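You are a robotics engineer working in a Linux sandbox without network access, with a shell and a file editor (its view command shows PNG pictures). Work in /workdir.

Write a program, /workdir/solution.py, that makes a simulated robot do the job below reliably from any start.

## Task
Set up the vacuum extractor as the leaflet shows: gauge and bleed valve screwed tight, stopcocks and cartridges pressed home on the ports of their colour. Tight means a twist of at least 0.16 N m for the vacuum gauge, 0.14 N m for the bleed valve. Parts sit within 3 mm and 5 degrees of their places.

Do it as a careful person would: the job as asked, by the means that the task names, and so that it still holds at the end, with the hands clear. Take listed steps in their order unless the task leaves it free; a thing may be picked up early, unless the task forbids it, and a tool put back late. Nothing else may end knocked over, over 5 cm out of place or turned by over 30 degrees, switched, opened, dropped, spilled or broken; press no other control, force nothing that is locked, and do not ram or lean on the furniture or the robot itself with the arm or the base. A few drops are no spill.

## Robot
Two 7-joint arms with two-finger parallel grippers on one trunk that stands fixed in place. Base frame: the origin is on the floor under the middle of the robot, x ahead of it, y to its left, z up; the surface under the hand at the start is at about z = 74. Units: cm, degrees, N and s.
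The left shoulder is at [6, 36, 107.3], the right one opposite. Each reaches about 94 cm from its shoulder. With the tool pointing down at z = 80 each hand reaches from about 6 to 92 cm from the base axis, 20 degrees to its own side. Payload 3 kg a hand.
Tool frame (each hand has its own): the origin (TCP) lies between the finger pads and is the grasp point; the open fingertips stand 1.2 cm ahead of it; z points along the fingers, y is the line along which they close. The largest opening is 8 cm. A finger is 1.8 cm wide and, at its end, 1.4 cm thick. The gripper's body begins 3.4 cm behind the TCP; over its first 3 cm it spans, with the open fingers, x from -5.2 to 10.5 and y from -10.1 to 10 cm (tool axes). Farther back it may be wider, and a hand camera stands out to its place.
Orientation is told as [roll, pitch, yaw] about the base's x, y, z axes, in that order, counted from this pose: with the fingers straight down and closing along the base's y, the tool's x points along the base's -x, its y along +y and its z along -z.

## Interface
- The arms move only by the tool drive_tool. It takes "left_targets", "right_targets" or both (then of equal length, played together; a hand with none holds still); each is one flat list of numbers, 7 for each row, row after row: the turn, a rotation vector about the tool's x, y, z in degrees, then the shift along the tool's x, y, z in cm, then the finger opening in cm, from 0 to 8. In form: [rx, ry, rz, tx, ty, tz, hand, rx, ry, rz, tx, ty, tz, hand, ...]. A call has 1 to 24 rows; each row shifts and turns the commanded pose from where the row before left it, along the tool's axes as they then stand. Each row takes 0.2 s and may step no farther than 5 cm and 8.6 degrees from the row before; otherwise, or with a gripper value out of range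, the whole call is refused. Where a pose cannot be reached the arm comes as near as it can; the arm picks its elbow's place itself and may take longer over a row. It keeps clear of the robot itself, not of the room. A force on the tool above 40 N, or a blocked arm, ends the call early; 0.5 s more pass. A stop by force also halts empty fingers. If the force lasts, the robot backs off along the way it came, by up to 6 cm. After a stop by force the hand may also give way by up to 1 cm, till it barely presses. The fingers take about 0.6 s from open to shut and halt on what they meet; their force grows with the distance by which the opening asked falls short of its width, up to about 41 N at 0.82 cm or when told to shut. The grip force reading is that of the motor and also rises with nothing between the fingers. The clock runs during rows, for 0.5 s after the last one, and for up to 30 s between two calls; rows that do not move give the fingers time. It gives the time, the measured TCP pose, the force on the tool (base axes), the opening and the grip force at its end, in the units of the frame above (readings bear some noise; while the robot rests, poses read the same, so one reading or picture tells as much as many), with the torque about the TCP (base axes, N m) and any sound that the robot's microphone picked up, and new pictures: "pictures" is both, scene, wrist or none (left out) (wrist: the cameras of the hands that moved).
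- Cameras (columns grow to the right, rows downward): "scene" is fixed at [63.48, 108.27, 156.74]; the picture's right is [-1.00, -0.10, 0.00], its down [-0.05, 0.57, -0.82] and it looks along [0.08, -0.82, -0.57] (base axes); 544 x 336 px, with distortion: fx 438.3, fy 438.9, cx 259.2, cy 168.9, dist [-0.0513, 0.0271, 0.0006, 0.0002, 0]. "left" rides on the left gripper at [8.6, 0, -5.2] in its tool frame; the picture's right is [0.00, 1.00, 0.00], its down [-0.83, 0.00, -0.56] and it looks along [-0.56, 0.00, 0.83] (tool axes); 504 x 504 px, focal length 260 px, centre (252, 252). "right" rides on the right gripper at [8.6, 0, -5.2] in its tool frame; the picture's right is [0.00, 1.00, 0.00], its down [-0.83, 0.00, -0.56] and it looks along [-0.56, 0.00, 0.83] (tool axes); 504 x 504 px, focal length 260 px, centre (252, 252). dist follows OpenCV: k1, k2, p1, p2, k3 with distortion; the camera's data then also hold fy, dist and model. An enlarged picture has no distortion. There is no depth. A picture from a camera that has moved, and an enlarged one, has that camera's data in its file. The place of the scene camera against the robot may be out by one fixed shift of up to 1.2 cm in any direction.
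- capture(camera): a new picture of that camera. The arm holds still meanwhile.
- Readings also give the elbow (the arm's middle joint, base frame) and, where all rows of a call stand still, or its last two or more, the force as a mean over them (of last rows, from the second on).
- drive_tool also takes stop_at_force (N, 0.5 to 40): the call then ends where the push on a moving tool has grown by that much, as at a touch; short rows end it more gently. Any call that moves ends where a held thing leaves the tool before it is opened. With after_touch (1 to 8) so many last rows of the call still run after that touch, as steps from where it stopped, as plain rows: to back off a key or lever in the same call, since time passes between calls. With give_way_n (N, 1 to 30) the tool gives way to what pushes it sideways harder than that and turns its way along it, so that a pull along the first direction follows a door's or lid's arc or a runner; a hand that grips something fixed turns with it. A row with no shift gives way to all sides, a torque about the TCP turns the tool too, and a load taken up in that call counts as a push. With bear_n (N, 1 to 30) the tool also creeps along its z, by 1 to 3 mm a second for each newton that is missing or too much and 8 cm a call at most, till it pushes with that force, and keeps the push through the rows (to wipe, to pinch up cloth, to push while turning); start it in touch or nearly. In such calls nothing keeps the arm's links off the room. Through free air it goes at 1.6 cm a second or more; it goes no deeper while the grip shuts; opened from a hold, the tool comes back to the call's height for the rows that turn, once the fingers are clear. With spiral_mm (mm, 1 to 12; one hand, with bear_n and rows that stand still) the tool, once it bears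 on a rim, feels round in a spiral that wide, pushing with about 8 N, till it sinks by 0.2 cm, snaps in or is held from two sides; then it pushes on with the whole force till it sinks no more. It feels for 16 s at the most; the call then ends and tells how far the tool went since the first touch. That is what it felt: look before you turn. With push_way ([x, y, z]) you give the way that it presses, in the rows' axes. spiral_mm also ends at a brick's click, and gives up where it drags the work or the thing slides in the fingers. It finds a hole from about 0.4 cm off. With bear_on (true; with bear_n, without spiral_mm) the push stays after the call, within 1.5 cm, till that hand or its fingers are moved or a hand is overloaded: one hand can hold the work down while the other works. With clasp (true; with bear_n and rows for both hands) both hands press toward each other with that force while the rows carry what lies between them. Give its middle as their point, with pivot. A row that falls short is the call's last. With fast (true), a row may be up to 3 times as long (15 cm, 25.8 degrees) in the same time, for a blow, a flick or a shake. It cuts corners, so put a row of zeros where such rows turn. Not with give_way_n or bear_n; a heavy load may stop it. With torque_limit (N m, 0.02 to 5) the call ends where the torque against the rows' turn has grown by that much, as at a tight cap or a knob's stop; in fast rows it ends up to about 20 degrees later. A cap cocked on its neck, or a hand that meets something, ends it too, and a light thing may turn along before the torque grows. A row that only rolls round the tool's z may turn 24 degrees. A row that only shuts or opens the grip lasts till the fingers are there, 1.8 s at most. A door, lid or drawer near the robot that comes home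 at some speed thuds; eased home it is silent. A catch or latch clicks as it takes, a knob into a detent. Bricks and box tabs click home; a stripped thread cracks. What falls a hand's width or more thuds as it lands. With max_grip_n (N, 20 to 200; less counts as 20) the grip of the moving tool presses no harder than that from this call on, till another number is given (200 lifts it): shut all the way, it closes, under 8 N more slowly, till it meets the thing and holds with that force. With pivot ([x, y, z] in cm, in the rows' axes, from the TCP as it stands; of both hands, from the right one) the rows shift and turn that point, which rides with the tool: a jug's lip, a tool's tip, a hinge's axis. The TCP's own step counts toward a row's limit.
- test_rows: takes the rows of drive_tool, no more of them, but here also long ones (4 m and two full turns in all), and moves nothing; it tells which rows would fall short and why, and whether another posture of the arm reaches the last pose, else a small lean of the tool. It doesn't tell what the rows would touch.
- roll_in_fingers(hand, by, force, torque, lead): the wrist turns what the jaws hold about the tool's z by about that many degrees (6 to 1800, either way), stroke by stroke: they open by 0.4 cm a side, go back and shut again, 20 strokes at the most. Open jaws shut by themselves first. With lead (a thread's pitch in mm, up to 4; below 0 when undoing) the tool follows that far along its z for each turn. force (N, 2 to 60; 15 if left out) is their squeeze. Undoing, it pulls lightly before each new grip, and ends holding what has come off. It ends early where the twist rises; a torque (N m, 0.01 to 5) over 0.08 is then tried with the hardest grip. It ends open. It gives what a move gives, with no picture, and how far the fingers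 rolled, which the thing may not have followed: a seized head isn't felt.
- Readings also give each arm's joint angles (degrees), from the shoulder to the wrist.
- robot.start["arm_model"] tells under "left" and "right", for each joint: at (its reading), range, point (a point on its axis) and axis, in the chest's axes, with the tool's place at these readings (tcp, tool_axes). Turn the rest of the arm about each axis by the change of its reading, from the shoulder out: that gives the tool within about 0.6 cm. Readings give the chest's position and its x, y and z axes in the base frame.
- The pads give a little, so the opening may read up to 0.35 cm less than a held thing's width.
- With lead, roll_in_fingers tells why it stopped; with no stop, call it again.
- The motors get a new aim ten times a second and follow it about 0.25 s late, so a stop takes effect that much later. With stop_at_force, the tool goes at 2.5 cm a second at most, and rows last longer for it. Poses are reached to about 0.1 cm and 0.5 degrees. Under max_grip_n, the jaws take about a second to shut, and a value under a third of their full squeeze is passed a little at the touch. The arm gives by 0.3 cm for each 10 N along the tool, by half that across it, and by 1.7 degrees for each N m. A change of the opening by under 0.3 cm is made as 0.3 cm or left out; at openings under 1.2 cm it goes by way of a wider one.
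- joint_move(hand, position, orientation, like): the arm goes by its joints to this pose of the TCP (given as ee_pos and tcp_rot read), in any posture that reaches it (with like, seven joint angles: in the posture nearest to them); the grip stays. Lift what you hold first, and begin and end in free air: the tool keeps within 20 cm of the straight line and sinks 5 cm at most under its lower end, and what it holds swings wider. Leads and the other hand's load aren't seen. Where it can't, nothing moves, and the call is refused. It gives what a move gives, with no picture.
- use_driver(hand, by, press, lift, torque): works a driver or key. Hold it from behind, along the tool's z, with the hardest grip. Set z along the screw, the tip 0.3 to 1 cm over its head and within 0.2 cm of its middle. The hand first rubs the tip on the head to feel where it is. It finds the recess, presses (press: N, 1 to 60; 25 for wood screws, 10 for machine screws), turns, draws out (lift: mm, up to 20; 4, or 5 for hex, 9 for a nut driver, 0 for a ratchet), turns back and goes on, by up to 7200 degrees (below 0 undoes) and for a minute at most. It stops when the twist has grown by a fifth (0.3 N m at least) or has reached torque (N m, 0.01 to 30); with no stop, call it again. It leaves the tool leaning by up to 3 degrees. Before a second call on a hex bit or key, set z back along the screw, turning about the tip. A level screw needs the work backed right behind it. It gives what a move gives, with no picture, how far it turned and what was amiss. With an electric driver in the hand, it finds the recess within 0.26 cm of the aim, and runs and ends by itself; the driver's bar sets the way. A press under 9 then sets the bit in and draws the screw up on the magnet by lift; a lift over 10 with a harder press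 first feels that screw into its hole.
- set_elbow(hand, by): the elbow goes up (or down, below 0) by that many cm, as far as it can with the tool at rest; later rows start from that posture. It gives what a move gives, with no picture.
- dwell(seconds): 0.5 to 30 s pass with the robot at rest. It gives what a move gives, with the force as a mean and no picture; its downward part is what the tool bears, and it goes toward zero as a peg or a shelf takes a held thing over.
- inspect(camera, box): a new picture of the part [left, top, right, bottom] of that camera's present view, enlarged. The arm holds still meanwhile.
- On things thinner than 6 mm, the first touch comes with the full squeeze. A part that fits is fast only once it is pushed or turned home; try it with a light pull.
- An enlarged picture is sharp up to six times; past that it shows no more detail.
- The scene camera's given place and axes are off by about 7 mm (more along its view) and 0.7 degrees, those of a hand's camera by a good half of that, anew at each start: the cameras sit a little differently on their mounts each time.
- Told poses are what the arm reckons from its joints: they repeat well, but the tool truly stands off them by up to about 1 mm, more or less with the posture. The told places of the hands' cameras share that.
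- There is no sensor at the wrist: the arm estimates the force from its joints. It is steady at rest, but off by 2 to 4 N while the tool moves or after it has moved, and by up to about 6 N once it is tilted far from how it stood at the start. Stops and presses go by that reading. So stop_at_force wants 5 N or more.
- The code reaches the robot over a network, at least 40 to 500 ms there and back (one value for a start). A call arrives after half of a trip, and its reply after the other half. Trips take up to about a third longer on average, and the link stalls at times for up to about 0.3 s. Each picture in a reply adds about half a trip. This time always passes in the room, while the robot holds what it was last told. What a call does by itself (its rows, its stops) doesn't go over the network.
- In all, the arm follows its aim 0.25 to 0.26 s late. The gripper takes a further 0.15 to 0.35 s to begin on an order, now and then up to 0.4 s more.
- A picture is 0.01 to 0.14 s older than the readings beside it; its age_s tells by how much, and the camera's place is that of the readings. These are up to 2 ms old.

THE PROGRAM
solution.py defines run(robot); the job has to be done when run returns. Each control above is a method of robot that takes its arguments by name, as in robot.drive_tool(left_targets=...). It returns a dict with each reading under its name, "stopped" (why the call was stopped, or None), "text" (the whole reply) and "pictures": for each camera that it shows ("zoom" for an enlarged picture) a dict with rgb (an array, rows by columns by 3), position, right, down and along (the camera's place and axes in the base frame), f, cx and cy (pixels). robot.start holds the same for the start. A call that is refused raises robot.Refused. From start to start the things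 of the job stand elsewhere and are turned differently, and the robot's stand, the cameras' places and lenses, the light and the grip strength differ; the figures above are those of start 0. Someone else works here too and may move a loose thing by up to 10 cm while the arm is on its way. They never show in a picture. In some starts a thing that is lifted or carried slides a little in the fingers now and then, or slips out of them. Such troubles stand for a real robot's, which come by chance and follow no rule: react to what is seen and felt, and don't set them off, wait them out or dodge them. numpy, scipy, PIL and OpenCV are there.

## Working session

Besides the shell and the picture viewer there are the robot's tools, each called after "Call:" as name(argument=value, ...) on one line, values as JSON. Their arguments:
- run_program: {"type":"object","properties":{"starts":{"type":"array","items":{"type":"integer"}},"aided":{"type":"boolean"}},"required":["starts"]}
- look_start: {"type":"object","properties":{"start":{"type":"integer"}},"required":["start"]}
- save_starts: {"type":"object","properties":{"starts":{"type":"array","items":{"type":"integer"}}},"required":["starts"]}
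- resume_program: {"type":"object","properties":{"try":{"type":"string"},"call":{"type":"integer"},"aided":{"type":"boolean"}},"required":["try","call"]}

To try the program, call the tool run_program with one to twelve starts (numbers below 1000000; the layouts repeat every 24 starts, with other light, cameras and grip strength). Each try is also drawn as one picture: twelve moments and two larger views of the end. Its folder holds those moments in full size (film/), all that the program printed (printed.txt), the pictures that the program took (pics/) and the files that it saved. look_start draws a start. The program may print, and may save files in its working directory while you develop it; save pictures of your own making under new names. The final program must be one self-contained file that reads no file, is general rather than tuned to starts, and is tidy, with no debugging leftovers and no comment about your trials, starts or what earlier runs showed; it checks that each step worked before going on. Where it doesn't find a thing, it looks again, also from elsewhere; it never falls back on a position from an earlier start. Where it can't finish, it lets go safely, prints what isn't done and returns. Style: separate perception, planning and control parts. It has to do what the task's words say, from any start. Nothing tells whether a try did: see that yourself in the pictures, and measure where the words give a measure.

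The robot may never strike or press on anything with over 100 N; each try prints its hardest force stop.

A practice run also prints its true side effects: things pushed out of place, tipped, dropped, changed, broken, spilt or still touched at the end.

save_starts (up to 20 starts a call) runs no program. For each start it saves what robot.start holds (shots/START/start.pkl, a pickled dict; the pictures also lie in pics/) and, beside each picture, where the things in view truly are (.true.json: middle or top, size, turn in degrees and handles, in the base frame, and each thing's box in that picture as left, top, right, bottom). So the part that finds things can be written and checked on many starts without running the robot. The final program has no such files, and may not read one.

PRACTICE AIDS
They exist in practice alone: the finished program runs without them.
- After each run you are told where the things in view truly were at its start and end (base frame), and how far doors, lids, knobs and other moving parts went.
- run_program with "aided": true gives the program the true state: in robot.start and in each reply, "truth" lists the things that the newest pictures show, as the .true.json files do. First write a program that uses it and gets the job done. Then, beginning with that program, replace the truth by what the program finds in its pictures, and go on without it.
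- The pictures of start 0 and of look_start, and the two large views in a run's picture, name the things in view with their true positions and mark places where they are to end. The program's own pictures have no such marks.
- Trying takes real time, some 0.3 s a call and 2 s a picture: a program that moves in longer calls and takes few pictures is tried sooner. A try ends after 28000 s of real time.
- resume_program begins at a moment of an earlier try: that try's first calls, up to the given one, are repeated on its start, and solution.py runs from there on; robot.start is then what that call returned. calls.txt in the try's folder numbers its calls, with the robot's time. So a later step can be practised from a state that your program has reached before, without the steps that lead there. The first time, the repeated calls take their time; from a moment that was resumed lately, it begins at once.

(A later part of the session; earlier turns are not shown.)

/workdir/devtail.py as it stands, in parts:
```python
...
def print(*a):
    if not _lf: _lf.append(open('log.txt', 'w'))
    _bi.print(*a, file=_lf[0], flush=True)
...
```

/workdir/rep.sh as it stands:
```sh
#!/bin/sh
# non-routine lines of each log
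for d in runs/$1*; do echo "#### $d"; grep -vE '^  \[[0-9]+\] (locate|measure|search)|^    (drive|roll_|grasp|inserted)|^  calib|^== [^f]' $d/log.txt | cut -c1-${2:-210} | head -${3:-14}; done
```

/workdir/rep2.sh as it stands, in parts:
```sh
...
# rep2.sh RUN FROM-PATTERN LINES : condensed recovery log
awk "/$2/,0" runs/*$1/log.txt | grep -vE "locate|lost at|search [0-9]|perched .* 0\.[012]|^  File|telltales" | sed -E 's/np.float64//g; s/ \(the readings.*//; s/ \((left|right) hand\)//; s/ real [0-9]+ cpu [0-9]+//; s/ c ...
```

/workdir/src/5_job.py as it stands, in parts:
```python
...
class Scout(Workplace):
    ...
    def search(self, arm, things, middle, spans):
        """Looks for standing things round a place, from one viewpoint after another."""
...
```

Call:
run_program(starts=[130,131,132,133,134,135,136,137,138,139,140,141])

```text
start 130: the program ran to its end; ended at 917 s after 340 calls; force stops 0; side effects: none; picture: runs/032_start130/film.png
truly, at the start (base frame, cm): extractor tank middle [78.1, 6.3, 79.8], turned -74.0 degrees; collection rack middle [58.5, 34.5, 79.0], turned -92.0 degrees; collection tube middle [85.3, 42.3, 79.3], turned -112.0 degrees; collection tube middle [83.6, 38.1, 79.3], turned -112.0 degrees; collection tube middle [81.9, 34.0, 79.3], turned -112.0 degrees; collection tube middle [80.2, 29.8, 79.3], turned -112.0 degrees; extractor lid middle [59.0, -12.4, 76.6], turned -88.0 degrees; vacuum gauge middle [69.8, 35.3, 76.5], turned -111.0 degrees; bleed valve middle [67.6, 29.7, 76.4], turned -111.0 degrees; red stopcock middle [72.1, -20.0, 76.3], turned -70.0 degrees; yellow stopcock middle [69.1, -11.5, 76.3], turned -70.0 degrees; green stopcock middle [73.6, -24.3, 76.3], turned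 -70.0 degrees; blue stopcock middle [70.6, -15.8, 76.3], turned -70.0 degrees; red extraction cartridge middle [83.7, -23.2, 78.2], turned -69.0 degrees; yellow extraction cartridge middle [86.9, -31.6, 78.2], turned -69.0 degrees; green extraction cartridge middle [82.1, -19.0, 78.2], turned -69.0 degrees
truly, at the end (base frame, cm): extractor tank middle [67.1, 7.9, 79.8], turned -70.0 degrees; collection rack middle [67.1, 7.9, 80.0], turned -70.0 degrees; collection tube middle [66.0, 10.5, 80.2], turned -90.0 degrees; collection tube middle [68.0, 5.3, 80.2], turned -80.0 degrees; collection tube middle [64.8, 14.2, 80.2], turned -71.0 degrees; collection tube middle [69.2, 1.8, 80.2], turned -70.0 degrees; extractor lid middle [67.0, 7.9, 85.9], turned -70.0 degrees; vacuum gauge middle [63.4, 17.7, 89.4], turned -70.0 degrees; bleed valve middle [70.7, -1.8, 89.3], turned -109.0 degrees; red stopcock middle [64.4, 14.0, 88.7], turned -69.0 degrees; yellow stopcock middle [65.7, 10.4, 88.7], turned -69.0 degrees; green stopcock middle [67.7, 5.2, 88.7], turned -71.0 degrees; blue stopcock middle [69.0, 1.6, 88.7], turned -69.0 degrees; red extraction cartridge middle [64.8, 14.1, 93.2], turned -50.0 degrees; yellow extraction cartridge middle [66.1, 10.5, 93.3], turned -70.0 degrees; green extraction cartridge middle [68.0, 5.3, 93.3], turned -69.0 degrees

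start 131: the program ran to its end; ended at 784 s after 340 calls; force stops 0; side effects: none; picture: runs/032_start131/film.png
truly, at the start (base frame, cm): extractor tank middle [79.6, 5.1, 79.8], turned -71.0 degrees; collection rack middle [60.0, 37.0, 79.0], turned -88.0 degrees; collection tube middle [78.4, 43.1, 79.3], turned -79.0 degrees; collection tube middle [79.2, 38.6, 79.3], turned -79.0 degrees; collection tube middle [80.1, 34.2, 79.3], turned -79.0 degrees; collection tube middle [80.9, 29.8, 79.3], turned -79.0 degrees; extractor lid middle [61.1, -12.7, 76.6], turned -78.0 degrees; vacuum gauge middle [69.4, 30.1, 76.5], turned -101.0 degrees; bleed valve middle [68.2, 24.2, 76.4], turned -101.0 degrees; red stopcock middle [70.9, -25.0, 76.3], turned -95.0 degrees; yellow stopcock middle [71.7, -16.0, 76.3], turned -95.0 degrees; green stopcock middle [70.5, -29.5, 76.3], turned -95.0 degrees; blue stopcock middle [71.3, -20.5, 76.3], turned -95.0 degrees; red extraction cartridge middle [84.6, -17.0, 78.2], turned -102.0 degrees; yellow extraction cartridge middle [82.7, -25.8, 78.2], turned -102.0 degrees; green extraction cartridge middle [85.6, -12.6, 78.2], turned -102.0 degrees
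truly, at the end (base frame, cm): extractor tank middle [67.8, 5.0, 79.8], turned -69.0 degrees; collection rack middle [67.9, 4.9, 80.0], turned -69.0 degrees; collection tube middle [66.9, 7.5, 80.2], turned -130.0 degrees; collection tube middle [68.8, 2.3, 80.2], turned -50.0 degrees; collection tube middle [65.4, 11.0, 80.2], turned -40.0 degrees; collection tube middle [70.2, -1.4, 80.2], turned -139.0 degrees; extractor lid middle [67.7, 4.9, 85.9], turned -69.0 degrees; vacuum gauge middle [64.0, 14.6, 89.4], turned -69.0 degrees; bleed valve middle [71.4, -4.9, 89.3], turned -99.0 degrees; red stopcock middle [65.0, 10.9, 88.7], turned -69.0 degrees; yellow stopcock middle [66.3, 7.3, 88.7], turned -69.0 degrees; green stopcock middle [68.3, 2.1, 88.7], turned -70.0 degrees; blue stopcock middle [69.7, -1.4, 88.7], turned -69.0 degrees; red extraction cartridge middle [65.4, 11.0, 93.3], turned -81.0 degrees; yellow extraction cartridge middle [66.7, 7.5, 93.2], turned -79.0 degrees; green extraction cartridge middle [68.7, 2.3, 93.3], turned 171.0 degrees

start 132: the program ran to its end; ended at 790 s after 338 calls; force stops 0; side effects: none; picture: runs/032_start132/film.png
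truly, at the start (base frame, cm): extractor tank middle [77.8, 9.3, 79.8], turned -98.0 degrees; collection rack middle [63.8, 29.7, 79.0], turned -95.0 degrees; collection tube middle [88.4, 40.0, 79.3], turned -103.0 degrees; collection tube middle [87.3, 35.6, 79.3], turned -103.0 degrees; collection tube middle [86.3, 31.3, 79.3], turned -103.0 degrees; collection tube middle [85.3, 26.9, 79.3], turned -103.0 degrees; extractor lid middle [59.4, -23.8, 76.6], turned -96.0 degrees; vacuum gauge middle [76.8, 36.1, 76.5], turned -91.0 degrees; bleed valve middle [76.7, 30.1, 76.4], turned -91.0 degrees; red stopcock middle [69.2, -24.3, 76.3], turned -94.0 degrees; yellow stopcock middle [69.9, -15.3, 76.3], turned -94.0 degrees; green stopcock middle [68.9, -28.8, 76.3], turned -94.0 degrees; blue stopcock middle [69.6, -19.8, 76.3], turned -94.0 degrees; red extraction cartridge middle [81.1, -17.1, 78.2], turned -70.0 degrees; yellow extraction cartridge middle [84.1, -25.5, 78.2], turned -70.0 degrees; green extraction cartridge middle [79.6, -12.8, 78.2], turned -70.0 degrees
truly, at the end (base frame, cm): extractor tank middle [66.0, 3.0, 79.8], turned -110.0 degrees; collection rack middle [66.0, 2.9, 80.0], turned -109.0 degrees; collection tube middle [65.1, 0.2, 80.2], turned -95.0 degrees; collection tube middle [68.1, 9.1, 80.2], turned 22.0 degrees; collection tube middle [63.8, -3.5, 80.2], turned -9.0 degrees; extractor lid middle [66.1, 3.0, 85.9], turned -110.0 degrees; vacuum gauge middle [69.6, 12.8, 89.4], turned -108.0 degrees; bleed valve middle [62.6, -6.8, 89.3], turned -87.0 degrees; red stopcock middle [68.0, 9.3, 88.7], turned -110.0 degrees; yellow stopcock middle [66.7, 5.8, 88.7], turned -110.0 degrees; green stopcock middle [64.8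, 0.5, 88.7], turned -109.0 degrees; blue stopcock middle [63.5, -3.1, 88.7], turned -109.0 degrees; red extraction cartridge middle [68.3, 9.2, 93.4], turned -29.0 degrees; yellow extraction cartridge middle [67.1, 5.6, 93.4], turned -66.0 degrees; green extraction cartridge middle [65.2, 0.4, 93.2], turned -70.0 degrees; blue extraction cartridge middle [63.9, -3.2, 93.2], turned -70.0 degrees

start 133: the program ran to its end; ended at 307 s after 123 calls; force stops 0; side effects: none; picture: runs/032_start133/film.png
truly, at the start (base frame, cm): extractor tank middle [76.6, 2.8, 79.8], turned -74.0 degrees; collection rack middle [59.9, 35.3, 79.0], turned -83.0 degrees; collection tube middle [87.0, 32.3, 79.3], turned -120.0 degrees; collection tube middle [84.7, 28.4, 79.3], turned -120.0 degrees; collection tube middle [82.5, 24.5, 79.3], turned -120.0 degrees; collection tube middle [80.2, 20.6, 79.3], turned -120.0 degrees; extractor lid middle [62.3, -13.4, 76.6], turned -91.0 degrees; vacuum gauge middle [71.9, 26.2, 76.5], turned -115.0 degrees; bleed valve middle [69.4, 20.7, 76.4], turned -115.0 degrees; red stopcock middle [70.0, -25.6, 76.3], turned -88.0 degrees; yellow stopcock middle [69.8, -16.6, 76.3], turned -88.0 degrees; green stopcock middle [70.2, -30.1, 76.3], turned -88.0 degrees; blue stopcock middle [69.9, -21.1, 76.3], turned -88.0 degrees; red extraction cartridge middle [84.4, -19.1, 78.2], turned -124.0 degrees; yellow extraction cartridge middle [79.4, -26.6, 78.2], turned -124.0 degrees; green extraction cartridge middle [86.9, -15.4, 78.2], turned -124.0 degrees
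truly, at the end (base frame, cm): extractor tank middle [85.3, 3.8, 79.8], turned -72.0 degrees; collection rack middle [59.9, 35.3, 79.0], turned -83.0 degrees; collection tube middle [87.0, 32.3, 79.3], turned -120.0 degrees; collection tube middle [84.7, 28.4, 79.3], turned -120.0 degrees; collection tube middle [82.5, 24.5, 79.3], turned -120.0 degrees; collection tube middle [80.2, 20.6, 79.3], turned -120.0 degrees; extractor lid middle [62.3, -13.4, 76.6], turned -91.0 degrees; vacuum gauge middle [71.9, 26.2, 76.5], turned -115.0 degrees; bleed valve middle [69.4, 20.7, 76.4], turned -115.0 degrees; red stopcock middle [70.0, -25.6, 76.3], turned -88.0 degrees; yellow stopcock middle [69.8, -16.6, 76.3], turned -88.0 degrees; green stopcock middle [70.2, -30.1, 76.3], turned -88.0 degrees; blue stopcock middle [69.9, -21.1, 76.3], turned -88.0 degrees; red extraction cartridge middle [84.4, -19.1, 78.2], turned -124.0 degrees; yellow extraction cartridge middle [79.4, -26.6, 78.2], turned -124.0 degrees; green extraction cartridge middle [86.9, -15.4, 78.2], turned -124.0 degrees

start 134: the program ran to its end; ended at 966 s after 344 calls; force stops 0; side effects: none; picture: runs/032_start134/film.png
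truly, at the start (base frame, cm): extractor tank middle [77.8, 2.6, 79.8], turned -109.0 degrees; collection rack middle [65.5, 31.8, 79.0], turned -100.0 degrees; collection tube middle [86.1, 37.4, 79.3], turned -88.0 degrees; collection tube middle [86.2, 32.9, 79.3], turned -88.0 degrees; collection tube middle [86.4, 28.4, 79.3], turned -88.0 degrees; collection tube middle [86.6, 23.9, 79.3], turned -88.0 degrees; extractor lid middle [58.4, -22.5, 76.6], turned -90.0 degrees; vacuum gauge middle [79.2, 25.7, 76.5], turned -113.0 degrees; bleed valve middle [76.8, 20.2, 76.4], turned -113.0 degrees; red stopcock middle [65.7, -20.7, 76.3], turned -92.0 degrees; yellow stopcock middle [66.0, -11.7, 76.3], turned -92.0 degrees; green stopcock middle [65.6, -25.2, 76.3], turned -92.0 degrees; blue stopcock middle [65.9, -16.2, 76.3], turned -92.0 degrees; red extraction cartridge middle [80.7, -21.7, 78.2], turned -86.0 degrees; yellow extraction cartridge middle [81.4, -30.7, 78.2], turned -86.0 degrees; green extraction cartridge middle [80.4, -17.2, 78.2], turned -86.0 degrees
truly, at the end (base frame, cm): extractor tank middle [62.2, 5.2, 79.8], turned -110.0 degrees; collection rack middle [62.1, 5.2, 80.0], turned -110.0 degrees; collection tube middle [63.1, 7.8, 80.2], turned 20.0 degrees; collection tube middle [61.2, 2.5, 80.2], turned -1.0 degrees; collection tube middle [64.3, 11.3, 80.2], turned 40.0 degrees; collection tube middle [59.8, -1.0, 80.2], turned 40.0 degrees; extractor lid middle [62.3, 5.1, 85.9], turned -110.0 degrees; vacuum gauge middle [65.8, 14.9, 89.4], turned -110.0 degrees; bleed valve middle [58.7, -4.7, 89.3], turned -78.0 degrees; red stopcock middle [64.2, 11.5, 88.7], turned -110.0 degrees; yellow stopcock middle [62.9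, 7.9, 88.7], turned -110.0 degrees; green stopcock middle [61.0, 2.6, 88.7], turned -110.0 degrees; blue stopcock middle [59.7, -1.0, 88.7], turned -109.0 degrees; red extraction cartridge middle [64.5, 11.3, 93.3], turned -90.0 degrees; yellow extraction cartridge middle [63.2, 7.8, 93.4], turned -90.0 degrees; green extraction cartridge middle [61.3, 2.5, 93.3], turned -90.0 degrees

start 135: the program ran to its end; ended at 831 s after 354 calls; force stops 0; side effects: none; picture: runs/032_start135/film.png
truly, at the start (base frame, cm): extractor tank middle [70.6, 5.0, 79.8], turned -106.0 degrees; collection rack middle [59.2, 32.2, 79.0], turned -87.0 degrees; collection tube middle [83.9, 38.8, 79.3], turned -87.0 degrees; collection tube middle [84.1, 34.3, 79.3], turned -87.0 degrees; collection tube middle [84.3, 29.8, 79.3], turned -87.0 degrees; collection tube middle [84.6, 25.3, 79.3], turned -87.0 degrees; extractor lid middle [62.0, -25.8, 76.6], turned -96.0 degrees; vacuum gauge middle [68.5, 35.7, 76.5], turned -82.0 degrees; bleed valve middle [69.3, 29.8, 76.4], turned -82.0 degrees; red stopcock middle [75.6, -25.8, 76.3], turned -80.0 degrees; yellow stopcock middle [73.9, -16.9, 76.3], turned -80.0 degrees; green stopcock middle [76.4, -30.2, 76.3], turned -80.0 degrees; blue stopcock middle [74.8, -21.3, 76.3], turned -80.0 degrees; red extraction cartridge middle [88.3, -17.8, 78.2], turned -117.0 degrees; yellow extraction cartridge middle [84.2, -25.8, 78.2], turned -117.0 degrees; green extraction cartridge middle [90.4, -13.8, 78.2], turned -117.0 degrees
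truly, at the end (base frame, cm): extractor tank middle [67.5, 2.3, 79.8], turned -100.0 degrees; collection rack middle [67.6, 2.2, 80.0], turned -100.0 degrees; collection tube middle [68.0, 5.0, 80.2], turned -90.0 degrees; extractor lid middle [67.6, 2.3, 85.9], turned -100.0 degrees; vacuum gauge middle [69.4, 12.6, 89.4], turned -100.0 degrees; bleed valve middle [65.7, -7.9, 89.3], turned -80.0 degrees; red stopcock middle [68.3, 8.9, 88.7], turned -100.0 degrees; yellow stopcock middle [67.7, 5.1, 88.7], turned -100.0 degrees; green stopcock middle [66.7, -0.4, 88.7], turned -100.0 degrees; blue stopcock middle [66.0, -4.1, 88.7], turned -100.0 degrees; red extraction cartridge middle [68.7, 8.8, 93.2], turned -80.0 degrees; yellow extraction cartridge middle [68.0, 5.1, 93.3], turned -110.0 degrees; green extraction cartridge middle [67.1, -0.5, 93.3], turned 0.0 degrees; blue extraction cartridge middle [66.4, -4.2, 93.3], turned 150.0 degrees; gauge block middle [68.8, 32.7, 74.8], turned -82.0 degrees

start 136: the program ran to its end; ended at 829 s after 342 calls; force stops 0; side effects: none; picture: runs/032_start136/film.png
truly, at the start (base frame, cm): extractor tank middle [73.2, 9.9, 79.8], turned -88.0 degrees; collection rack middle [58.8, 34.0, 79.0], turned -93.0 degrees; collection tube middle [83.3, 33.8, 79.3], turned -88.0 degrees; collection tube middle [83.4, 29.3, 79.3], turned -88.0 degrees; collection tube middle [83.6, 24.8, 79.3], turned -88.0 degrees; collection tube middle [83.8, 20.3, 79.3], turned -88.0 degrees; extractor lid middle [62.2, -28.8, 76.6], turned -76.0 degrees; vacuum gauge middle [70.7, 36.1, 76.5], turned -107.0 degrees; bleed valve middle [69.0, 30.4, 76.4], turned -107.0 degrees; red stopcock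 middle [73.2, -18.2, 76.3], turned -100.0 degrees; yellow stopcock middle [74.9, -9.3, 76.3], turned -100.0 degrees; green stopcock middle [72.4, -22.6, 76.3], turned -100.0 degrees; blue stopcock middle [74.0, -13.8, 76.3], turned -100.0 degrees; red extraction cartridge middle [86.3, -20.2, 78.2], turned -57.0 degrees; yellow extraction cartridge middle [91.2, -27.7, 78.2], turned -57.0 degrees; green extraction cartridge middle [83.8, -16.4, 78.2], turned -57.0 degrees
truly, at the end (base frame, cm): extractor tank middle [64.0, 8.1, 79.8], turned -90.0 degrees; collection rack middle [64.0, 8.0, 80.0], turned -89.0 degrees; collection tube middle [63.9, 10.8, 80.2], turned -79.0 degrees; collection tube middle [64.0, 5.2, 80.2], turned -79.0 degrees; collection tube middle [63.9, 14.7, 80.2], turned -100.0 degrees; collection tube middle [64.2, 1.4, 80.2], turned 22.0 degrees; extractor lid middle [63.9, 8.1, 85.9], turned -90.0 degrees; vacuum gauge middle [63.9, 18.5, 89.4], turned -88.0 degrees; bleed valve middle [64.0, -2.3, 89.3], turned -110.0 degrees; red stopcock middle [63.5, 14.7, 88.7], turned -89.0 degrees; yellow stopcock middle [63.5, 10.9, 88.7], turned -89.0 degrees; green stopcock middle [63.6, 5.3, 88.7], turned -89.0 degrees; blue stopcock middle [63.6, 1.5, 88.7], turned -89.0 degrees; red extraction cartridge middle [63.9, 14.7, 93.3], turned -60.0 degrees; yellow extraction cartridge middle [63.9, 10.9, 93.3], turned 30.0 degrees; green extraction cartridge middle [64.0, 5.3, 93.3], turned 170.0 degrees

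start 137: the program ran to its end; ended at 839 s after 339 calls; force stops 0; side effects: none; picture: runs/032_start137/film.png
truly, at the start (base frame, cm): extractor tank middle [74.7, 5.7, 79.8], turned -109.0 degrees; collection rack middle [61.8, 34.6, 79.0], turned -97.0 degrees; collection tube middle [82.2, 38.5, 79.3], turned -103.0 degrees; collection tube middle [81.2, 34.1, 79.3], turned -103.0 degrees; collection tube middle [80.2, 29.7, 79.3], turned -103.0 degrees; collection tube middle [79.2, 25.3, 79.3], turned -103.0 degrees; extractor lid middle [60.3, -26.3, 76.6], turned -88.0 degrees; vacuum gauge middle [71.9, 28.6, 76.5], turned -95.0 degrees; bleed valve middle [71.4, 22.6, 76.4], turned -95.0 degrees; red stopcock middle [73.7, -20.8, 76.3], turned -94.0 degrees; yellow stopcock middle [74.2, -11.8, 76.3], turned -94.0 degrees; green stopcock middle [73.4, -25.3, 76.3], turned -94.0 degrees; blue stopcock middle [74.0, -16.3, 76.3], turned -94.0 degrees; red extraction cartridge middle [82.0, -22.1, 78.2], turned -86.0 degrees; yellow extraction cartridge middle [82.7, -31.1, 78.2], turned -86.0 degrees; green extraction cartridge middle [81.6, -17.6, 78.2], turned -86.0 degrees
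truly, at the end (base frame, cm): extractor tank middle [64.1, 5.0, 79.8], turned -110.0 degrees; collection rack middle [64.0, 4.9, 80.0], turned -110.0 degrees; collection tube middle [65.0, 7.5, 80.2], turned -110.0 degrees; collection tube middle [63.1, 2.3, 80.2], turned -110.0 degrees; collection tube middle [66.2, 11.1, 80.2], turned -99.0 degrees; collection tube middle [61.8, -1.3, 80.2], turned -99.0 degrees; extractor lid middle [64.2, 5.0, 85.9], turned -110.0 degrees; vacuum gauge middle [67.7, 14.8, 89.4], turned -108.0 degrees; bleed valve middle [60.6, -4.8, 89.3], turned -71.0 degrees; red stopcock middle [66.1, 11.3, 88.7], turned -110.0 degrees; yellow stopcock middle [64.8, 7.8, 88.7], turned -110.0 degrees; green stopcock middle [62.8, 2.5, 88.7], turned -111.0 degrees; blue stopcock middle [61.5, -1.1, 88.7], turned -109.0 degrees; red extraction cartridge middle [66.4, 11.2, 93.3], turned -50.0 degrees; yellow extraction cartridge middle [65.1, 7.7, 93.3], turned -90.0 degrees; green extraction cartridge middle [63.2, 2.4, 93.3], turned -90.0 degrees

start 138: the program ran to its end; ended at 810 s after 341 calls; force stops 0; side effects: none; picture: runs/032_start138/film.png
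truly, at the start (base frame, cm): extractor tank middle [76.9, 2.6, 79.8], turned -70.0 degrees; collection rack middle [60.4, 28.1, 79.0], turned -79.0 degrees; collection tube middle [83.0, 34.1, 79.3], turned -85.0 degrees; collection tube middle [83.4, 29.7, 79.3], turned -85.0 degrees; collection tube middle [83.7, 25.2, 79.3], turned -85.0 degrees; collection tube middle [84.1, 20.7, 79.3], turned -85.0 degrees; extractor lid middle [62.0, -26.0, 76.6], turned -90.0 degrees; vacuum gauge middle [75.9, 33.6, 76.5], turned -113.0 degrees; bleed valve middle [73.7, 28.0, 76.4], turned -113.0 degrees; red stopcock middle [74.1, -26.0, 76.3], turned -59.0 degrees; yellow stopcock middle [69.5, -18.3, 76.3], turned -59.0 degrees; green stopcock middle [76.4, -29.9, 76.3], turned -59.0 degrees; blue stopcock middle [71.8, -22.1, 76.3], turned -59.0 degrees; red extraction cartridge middle [86.8, -18.9, 78.2], turned -98.0 degrees; yellow extraction cartridge middle [85.6, -27.8, 78.2], turned -98.0 degrees; green extraction cartridge middle [87.4, -14.5, 78.2], turned -98.0 degrees
truly, at the end (base frame, cm): extractor tank middle [68.0, 3.0, 79.8], turned -80.0 degrees; collection rack middle [68.0, 3.1, 80.0], turned -79.0 degrees; collection tube middle [67.5, 5.8, 80.2], turned -69.0 degrees; collection tube middle [68.6, 0.4, 80.2], turned -149.0 degrees; collection tube middle [66.7, 9.7, 80.2], turned -124.0 degrees; collection tube middle [69.2, -3.4, 80.2], turned -69.0 degrees; extractor lid middle [68.1, 3.0, 85.9], turned -79.0 degrees; vacuum gauge middle [66.2, 13.2, 89.4], turned -78.0 degrees; bleed valve middle [70.0, -7.2, 89.3], turned -109.0 degrees; red stopcock middle [66.5, 9.4, 88.7], turned -79.0 degrees; yellow stopcock middle [67.2,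 5.7, 88.7], turned -79.0 degrees; green stopcock middle [68.2, 0.2, 88.7], turned -80.0 degrees; blue stopcock middle [68.9, -3.5, 88.7], turned -79.0 degrees; red extraction cartridge middle [66.9, 9.5, 93.2], turned -79.0 degrees; yellow extraction cartridge middle [67.6, 5.8, 93.3], turned -59.0 degrees; green extraction cartridge middle [68.6, 0.3, 93.2], turned -170.0 degrees

start 139: the program ran to its end; ended at 776 s after 338 calls; force stops 0; side effects: none; picture: runs/032_start139/film.png
truly, at the start (base frame, cm): extractor tank middle [71.6, 4.7, 79.8], turned -86.0 degrees; collection rack middle [60.3, 30.1, 79.0], turned -92.0 degrees; collection tube middle [81.2, 39.2, 79.3], turned -93.0 degrees; collection tube middle [81.1, 34.7, 79.3], turned -93.0 degrees; collection tube middle [80.9, 30.2, 79.3], turned -93.0 degrees; collection tube middle [80.7, 25.7, 79.3], turned -93.0 degrees; extractor lid middle [63.4, -27.6, 76.6], turned -101.0 degrees; vacuum gauge middle [70.4, 32.7, 76.5], turned -80.0 degrees; bleed valve middle [71.5, 26.8, 76.4], turned -80.0 degrees; red stopcock middle [73.0, -24.2, 76.3], turned -91.0 degrees; yellow stopcock middle [73.2, -15.2, 76.3], turned -91.0 degrees; green stopcock middle [72.9, -28.7, 76.3], turned -91.0 degrees; blue stopcock middle [73.1, -19.7, 76.3], turned -91.0 degrees; red extraction cartridge middle [82.1, -13.9, 78.2], turned -81.0 degrees; yellow extraction cartridge middle [83.6, -22.8, 78.2], turned -81.0 degrees; green extraction cartridge middle [81.4, -9.5, 78.2], turned -81.0 degrees
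truly, at the end (base frame, cm): extractor tank middle [67.9, 5.1, 79.8], turned -80.0 degrees; collection rack middle [67.9, 5.0, 80.0], turned -80.0 degrees; collection tube middle [67.3, 7.7, 80.2], turned -70.0 degrees; collection tube middle [68.4, 2.2, 80.2], turned -70.0 degrees; collection tube middle [66.8, 11.5, 80.2], turned -60.0 degrees; collection tube middle [69.1, -1.5, 80.2], turned -60.0 degrees; extractor lid middle [67.8, 5.1, 85.9], turned -80.0 degrees; vacuum gauge middle [66.0, 15.4, 89.4], turned -78.0 degrees; bleed valve middle [69.6, -5.1, 89.3], turned -79.0 degrees; red stopcock middle [66.3, 11.6, 88.7], turned -79.0 degrees; yellow stopcock middle [66.9, 7.8, 88.7], turned -80.0 degrees; green stopcock middle [67.9, 2.3, 88.7], turned -80.0 degrees; blue stopcock middle [68.5, -1.4, 88.7], turned -79.0 degrees; red extraction cartridge middle [66.7, 11.6, 93.3], turned -81.0 degrees; yellow extraction cartridge middle [67.3, 7.9, 93.3], turned -90.0 degrees; green extraction cartridge middle [68.3, 2.4, 93.2], turned -160.0 degrees

start 140: the program ran to its end; ended at 803 s after 341 calls; force stops 0; side effects: none; picture: runs/032_start140/film.png
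truly, at the start (base frame, cm): extractor tank middle [78.2, 6.8, 79.8], turned -118.0 degrees; collection rack middle [57.6, 33.5, 79.0], turned -91.0 degrees; collection tube middle [87.8, 41.0, 79.3], turned -99.0 degrees; collection tube middle [87.1, 36.5, 79.3], turned -99.0 degrees; collection tube middle [86.4, 32.1, 79.3], turned -99.0 degrees; collection tube middle [85.7, 27.6, 79.3], turned -99.0 degrees; extractor lid middle [59.9, -15.7, 76.6], turned -86.0 degrees; vacuum gauge middle [74.0, 33.3, 76.5], turned -71.0 degrees; bleed valve middle [75.9, 27.6, 76.4], turned -71.0 degrees; red stopcock middle [70.2, -26.6, 76.3], turned -88.0 degrees; yellow stopcock middle [69.9, -17.6, 76.3], turned -88.0 degrees; green stopcock middle [70.4, -31.0, 76.3], turned -88.0 degrees; blue stopcock middle [70.0, -22.1, 76.3], turned -88.0 degrees; red extraction cartridge middle [79.3, -24.3, 78.2], turned -97.0 degrees; yellow extraction cartridge middle [78.2, -33.2, 78.2], turned -97.0 degrees; green extraction cartridge middle [79.9, -19.8, 78.2], turned -97.0 degrees
truly, at the end (base frame, cm): extractor tank middle [67.9, 4.9, 79.8], turned -80.0 degrees; collection rack middle [68.0, 4.8, 80.0], turned -80.0 degrees; collection tube middle [67.6, 7.5, 80.2], turned -80.0 degrees; collection tube middle [68.6, 2.0, 80.2], turned -31.0 degrees; collection tube middle [66.9, 11.3, 80.2], turned -50.0 degrees; collection tube middle [69.1, -1.7, 80.2], turned -70.0 degrees; extractor lid middle [67.8, 4.9, 85.9], turned -80.0 degrees; vacuum gauge middle [66.1, 15.1, 89.4], turned -79.0 degrees; bleed valve middle [69.6, -5.4, 89.3], turned -68.0 degrees; red stopcock middle [66.4, 11.3, 88.7], turned -80.0 degrees; yellow stopcock middle [67.0, 7.6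, 88.7], turned -80.0 degrees; green stopcock middle [67.9, 2.0, 88.7], turned -81.0 degrees; blue stopcock middle [68.6, -1.7, 88.7], turned -79.0 degrees; red extraction cartridge middle [66.7, 11.4, 93.2], turned 0.0 degrees; yellow extraction cartridge middle [67.4, 7.6, 93.3], turned -91.0 degrees; green extraction cartridge middle [68.3, 2.1, 93.3], turned -100.0 degrees

start 141: the program ran to its end; ended at 797 s after 345 calls; force stops 0; side effects: none; picture: runs/032_start141/film.png
truly, at the start (base frame, cm): extractor tank middle [71.0, 8.9, 79.8], turned -86.0 degrees; collection rack middle [60.5, 32.4, 79.0], turned -88.0 degrees; collection tube middle [81.0, 41.1, 79.3], turned -54.0 degrees; collection tube middle [83.7, 37.5, 79.3], turned -54.0 degrees; collection tube middle [86.4, 33.8, 79.3], turned -54.0 degrees; collection tube middle [89.0, 30.2, 79.3], turned -54.0 degrees; extractor lid middle [59.3, -25.3, 76.6], turned -89.0 degrees; vacuum gauge middle [71.7, 33.2, 76.5], turned -107.0 degrees; bleed valve middle [69.9, 27.4, 76.4], turned -107.0 degrees; red stopcock middle [68.1, -20.4, 76.3], turned -88.0 degrees; yellow stopcock middle [67.9, -11.4, 76.3], turned -88.0 degrees; green stopcock middle [68.2, -24.9, 76.3], turned -88.0 degrees; blue stopcock middle [68.0, -15.9, 76.3], turned -88.0 degrees; red extraction cartridge middle [86.5, -13.5, 78.2], turned -117.0 degrees; yellow extraction cartridge middle [82.5, -21.6, 78.2], turned -117.0 degrees; green extraction cartridge middle [88.6, -9.5, 78.2], turned -117.0 degrees
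truly, at the end (base frame, cm): extractor tank middle [63.8, 6.1, 79.8], turned -110.0 degrees; collection rack middle [63.8, 6.0, 80.0], turned -110.0 degrees; collection tube middle [64.7, 8.6, 80.2], turned -62.0 degrees; collection tube middle [62.9, 3.4, 80.2], turned -60.0 degrees; collection tube middle [66.1, 12.2, 80.2], turned 69.0 degrees; collection tube middle [61.5, -0.2, 80.2], turned 59.0 degrees; extractor lid middle [63.8, 6.1, 85.9], turned -110.0 degrees; vacuum gauge middle [67.4, 15.9, 89.4], turned -108.0 degrees; bleed valve middle [60.3, -3.6, 89.3], turned -109.0 degrees; yellow stopcock middle [64.4, 8.9, 88.7], turned -109.0 degrees; green stopcock middle [62.5, 3.6, 88.7], turned -110.0 degrees; blue stopcock middle [61.2, 0.1, 88.7], turned -109.0 degrees; red extraction cartridge middle [66.1, 12.3, 93.3], turned -90.0 degrees; yellow extraction cartridge middle [64.8, 8.8, 93.3], turned -120.0 degrees; green extraction cartridge middle [62.9, 3.5, 93.2], turned 10.0 degrees; blue extraction cartridge middle [61.6, -0.1, 93.3], turned 110.0 degrees
```

```bash
cd /workdir; ./rep.sh 032 170 14 | grep -v "^DONE"; awk '/== tank/,0' runs/032_start133/log.txt | sed -E 's/np.float64//g; s/ change .*rot/ rot/' | cut -c1-190 | head -20
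```

```text
#### runs/032_start130
#### runs/032_start131
#### runs/032_start132
#### runs/032_start133
the fingers did not close on the tank as they should
    !short 4.87 cm 0.2 deg [81.7  2.6 87.4] [  0.   0.   0. -72.] margin -2.0 time: 118.5 left_ee_pos: [79.77, 3.45, 91.78] left_tcp_rot: [0.2, -0.1, -71.9] left_ft_force
    !short 6.33 cm 0.2 deg [81.7  2.6 84.9] [  0.   0.   0. -72.] margin -2.0 time: 119.8 left_ee_pos: [79.82, 3.48, 90.86] left_tcp_rot: [0.2, -0.1, -71.9] left_ft_force
the fingers did not close on the tank as they should
    !short 4.79 cm 0.3 deg [81.7  2.6 87.4] [  0.   0.   0. -72.] margin -2.0 time: 140.8 left_ee_pos: [79.64, 3.43, 91.65] left_tcp_rot: [0.1, 0.1, -71.6] left_ft_force:
    !short 6.31 cm 0.3 deg [81.7  2.6 84.9] [  0.   0.   0. -72.] margin -2.0 time: 142.1 left_ee_pos: [79.72, 3.38, 90.84] left_tcp_rot: [-0.1, -0.2, -72.0] left_ft_forc
the fingers did not close on the tank as they should
    !short 4.87 cm 0.2 deg [81.7  2.6 87.4] [  0.   0.   0. -72.] margin -2.0 time: 162.5 left_ee_pos: [79.64, 3.46, 91.72] left_tcp_rot: [-0.1, 0.2, -71.8] left_ft_force
    !short 6.32 cm 0.2 deg [81.7  2.6 84.9] [  0.   0.   0. -72.] margin -2.0 time: 163.8 left_ee_pos: [79.67, 3.39, 90.83] left_tcp_rot: [0.0, 0.2, -71.8] left_ft_force:
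the fingers did not close on the tank as they should
    !short 4.83 cm 0.3 deg [81.7  2.6 87.4] [  0.   0.   0. -72.] margin -2.0 time: 184.4 left_ee_pos: [79.73, 3.47, 91.71] left_tcp_rot: [0.3, 0.0, -71.9] left_ft_force:
    !short 6.36 cm 0.2 deg [81.7  2.6 84.9] [  0.   0.   0. -72.] margin -2.0 time: 185.8 left_ee_pos: [79.81, 3.43, 90.9] left_tcp_rot: [0.2, 0.0, -71.9] left_ft_force: 
the fingers did not close on the tank as they should
    !short 4.90 cm 0.3 deg [81.7  2.6 87.4] [  0.   0.   0. -72.] margin -2.0 time: 207.0 left_ee_pos: [79.65, 3.43, 91.78] left_tcp_rot: [-0.2, -0.2, -72.0] left_ft_forc
#### runs/032_start134
#### runs/032_start135
#### runs/032_start136
#### runs/032_start137
#### runs/032_start138
#### runs/032_start139
#### runs/032_start140
#### runs/032_start141
== tank call 30 t 84 real 133 cpu 23
  [9] locate tank 0.81 (76.58 2.89 74.00 | yaw -74.05 tilt 0.01) rot [ 0.02 -0.    0.06] 
    grasp tank o 0.0 call 35
the fingers did not close on the tank as they should
  [10] search 0.55 (85.33 3.82 74.04 | yaw -71.83 tilt 0.04) next 0.21
  [11] locate tank 0.60 (85.38 3.82 73.97 | yaw -71.84 tilt 0.01) rot [ 0.01 -0.01 -0.01] 
    !short 4.87 cm 0.2 deg [81.7  2.6 87.4] [  0.   0.   0. -72.] margin -2.0 time: 118.5 left_ee_pos: [79.77, 3.45, 91.78] left_tcp_rot: [0.2, -0.1, -71.9] left_ft_force: [0.0, -0.4, 0.7] l
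    !short 6.33 cm 0.2 deg [81.7  2.6 84.9] [  0.   0.   0. -72.] margin -2.0 time: 119.8 left_ee_pos: [79.82, 3.48, 90.86] left_tcp_rot: [0.2, -0.1, -71.9] left_ft_force: [-1.1, -1.8, 2.7] 
    grasp tank o 0.0 call 44
the fingers did not close on the tank as they should
  [12] search 0.54 (85.34 3.82 74.04 | yaw -71.75 tilt 0.05) next 0.32
  [13] locate tank 0.63 (85.37 3.80 73.99 | yaw -71.87 tilt 0.02) rot [ 0.01 -0.02 -0.12] 
    !short 4.79 cm 0.3 deg [81.7  2.6 87.4] [  0.   0.   0. -72.] margin -2.0 time: 140.8 left_ee_pos: [79.64, 3.43, 91.65] left_tcp_rot: [0.1, 0.1, -71.6] left_ft_force: [-0.6, -0.6, 1.9] l
    !short 6.31 cm 0.3 deg [81.7  2.6 84.9] [  0.   0.   0. -72.] margin -2.0 time: 142.1 left_ee_pos: [79.72, 3.38, 90.84] left_tcp_rot: [-0.1, -0.2, -72.0] left_ft_force: [-0.1, 0.2, 1.6] 
    grasp tank o 0.0 call 53
the fingers did not close on the tank as they should
  [14] search 0.53 (85.31 3.82 74.03 | yaw -71.81 tilt 0.04) next 0.33
  [15] locate tank 0.60 (85.38 3.80 73.99 | yaw -71.85 tilt 0.02) rot [ 0.01 -0.01 -0.05] 
    !short 4.87 cm 0.2 deg [81.7  2.6 87.4] [  0.   0.   0. -72.] margin -2.0 time: 162.5 left_ee_pos: [79.64, 3.46, 91.72] left_tcp_rot: [-0.1, 0.2, -71.8] left_ft_force: [-0.6, -0.7, -0.3]
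    !short 6.32 cm 0.2 deg [81.7  2.6 84.9] [  0.   0.   0. -72.] margin -2.0 time: 163.8 left_ee_pos: [79.67, 3.39, 90.83] left_tcp_rot: [0.0, 0.2, -71.8] left_ft_force: [-1.5, 2.2, 1.3] le
```

```bash
cd /workdir && grep -lE "has been moved|did not close on the (tank|rack|lid)|not in its place|too early" runs/0[12]*/printed.txt runs/0[23]*/log.txt 2>/dev/null | wc -l; python - <<'EOF'
import glob,re
for f in sorted(glob.glob('runs/0[23]*/log.txt')):
    last={}; out=[]; forced=False
    for l in open(f):
        if 'FORCED' in l: break
        m=re.search(r'\] locate ([\w ]+) ([\d.]+) \((\S+) (\S+) \S+ \| yaw (\S+)',l)
        if m and float(m[2])>.45:
            p=tuple(map(float,m.groups()[2:]))
            if m[1] in last and abs(p[0]-last[m[1]][0])+abs(p[1]-last[m[1]][1])>1.5: out.append((m[1],last[m[1]],[round(a-b,1) for a,b in zip(p,last[m[1]])]))
            last[m[1]]=p
        if re.search('has been moved|did not close|not in its place|too early|slipped',l): out.append(l.strip()[:50])
        if 'grasp tank' in l and ' 0.0 ' not in l: last.pop('tank',None)
    if out: print(f[5:17],out[:4])
EOF
ls runs | grep -cE "^0(2[3-9]|3)"
```

```text
14
022_start25/ [('tank', (79.11, 7.22, -97.47), [-19.2, 0.8, 17.9])]
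022_start31/ [('tank', (70.06, 5.52, -66.46), [-2.1, 0.5, -3.7]), 'the yellow stopcock slipped from the fingers']
022_start35/ [('tank', (79.57, 5.14, -71.13), [-11.8, -0.3, 1.0])]
022_start38/ [('tank', (77.77, 2.67, -108.7), [-14.7, 2.4, -0.9]), 'the fitting holder has been moved']
022_start41/ [('tank', (74.72, 5.65, -109.53), [-7.8, -0.7, 39.1]), 'the fingers met the gauge too early', 'the fingers met the gauge too early', 'the fingers met the gauge too early']
023_start48/ ['the tank has been moved']
023_start55/ ['the blue stopcock slipped in the fingers', 'the fingers met the blue stopcock too early', 'the fingers met the blue stopcock too early']
023_start67/ ['the tank slipped in the fingers']
031_start125 ['the fingers did not close on the tank as they shou', ('tank', (75.76, 5.03, -62.25), [6.6, 0.0, -6.9])]
032_start133 ['the fingers did not close on the tank as they shou', ('tank', (76.58, 2.89, -74.05), [8.8, 0.9, 2.2]), 'the fingers did not close on the tank as they shou', 'the fingers did not close on the tank as they shou']
60
```

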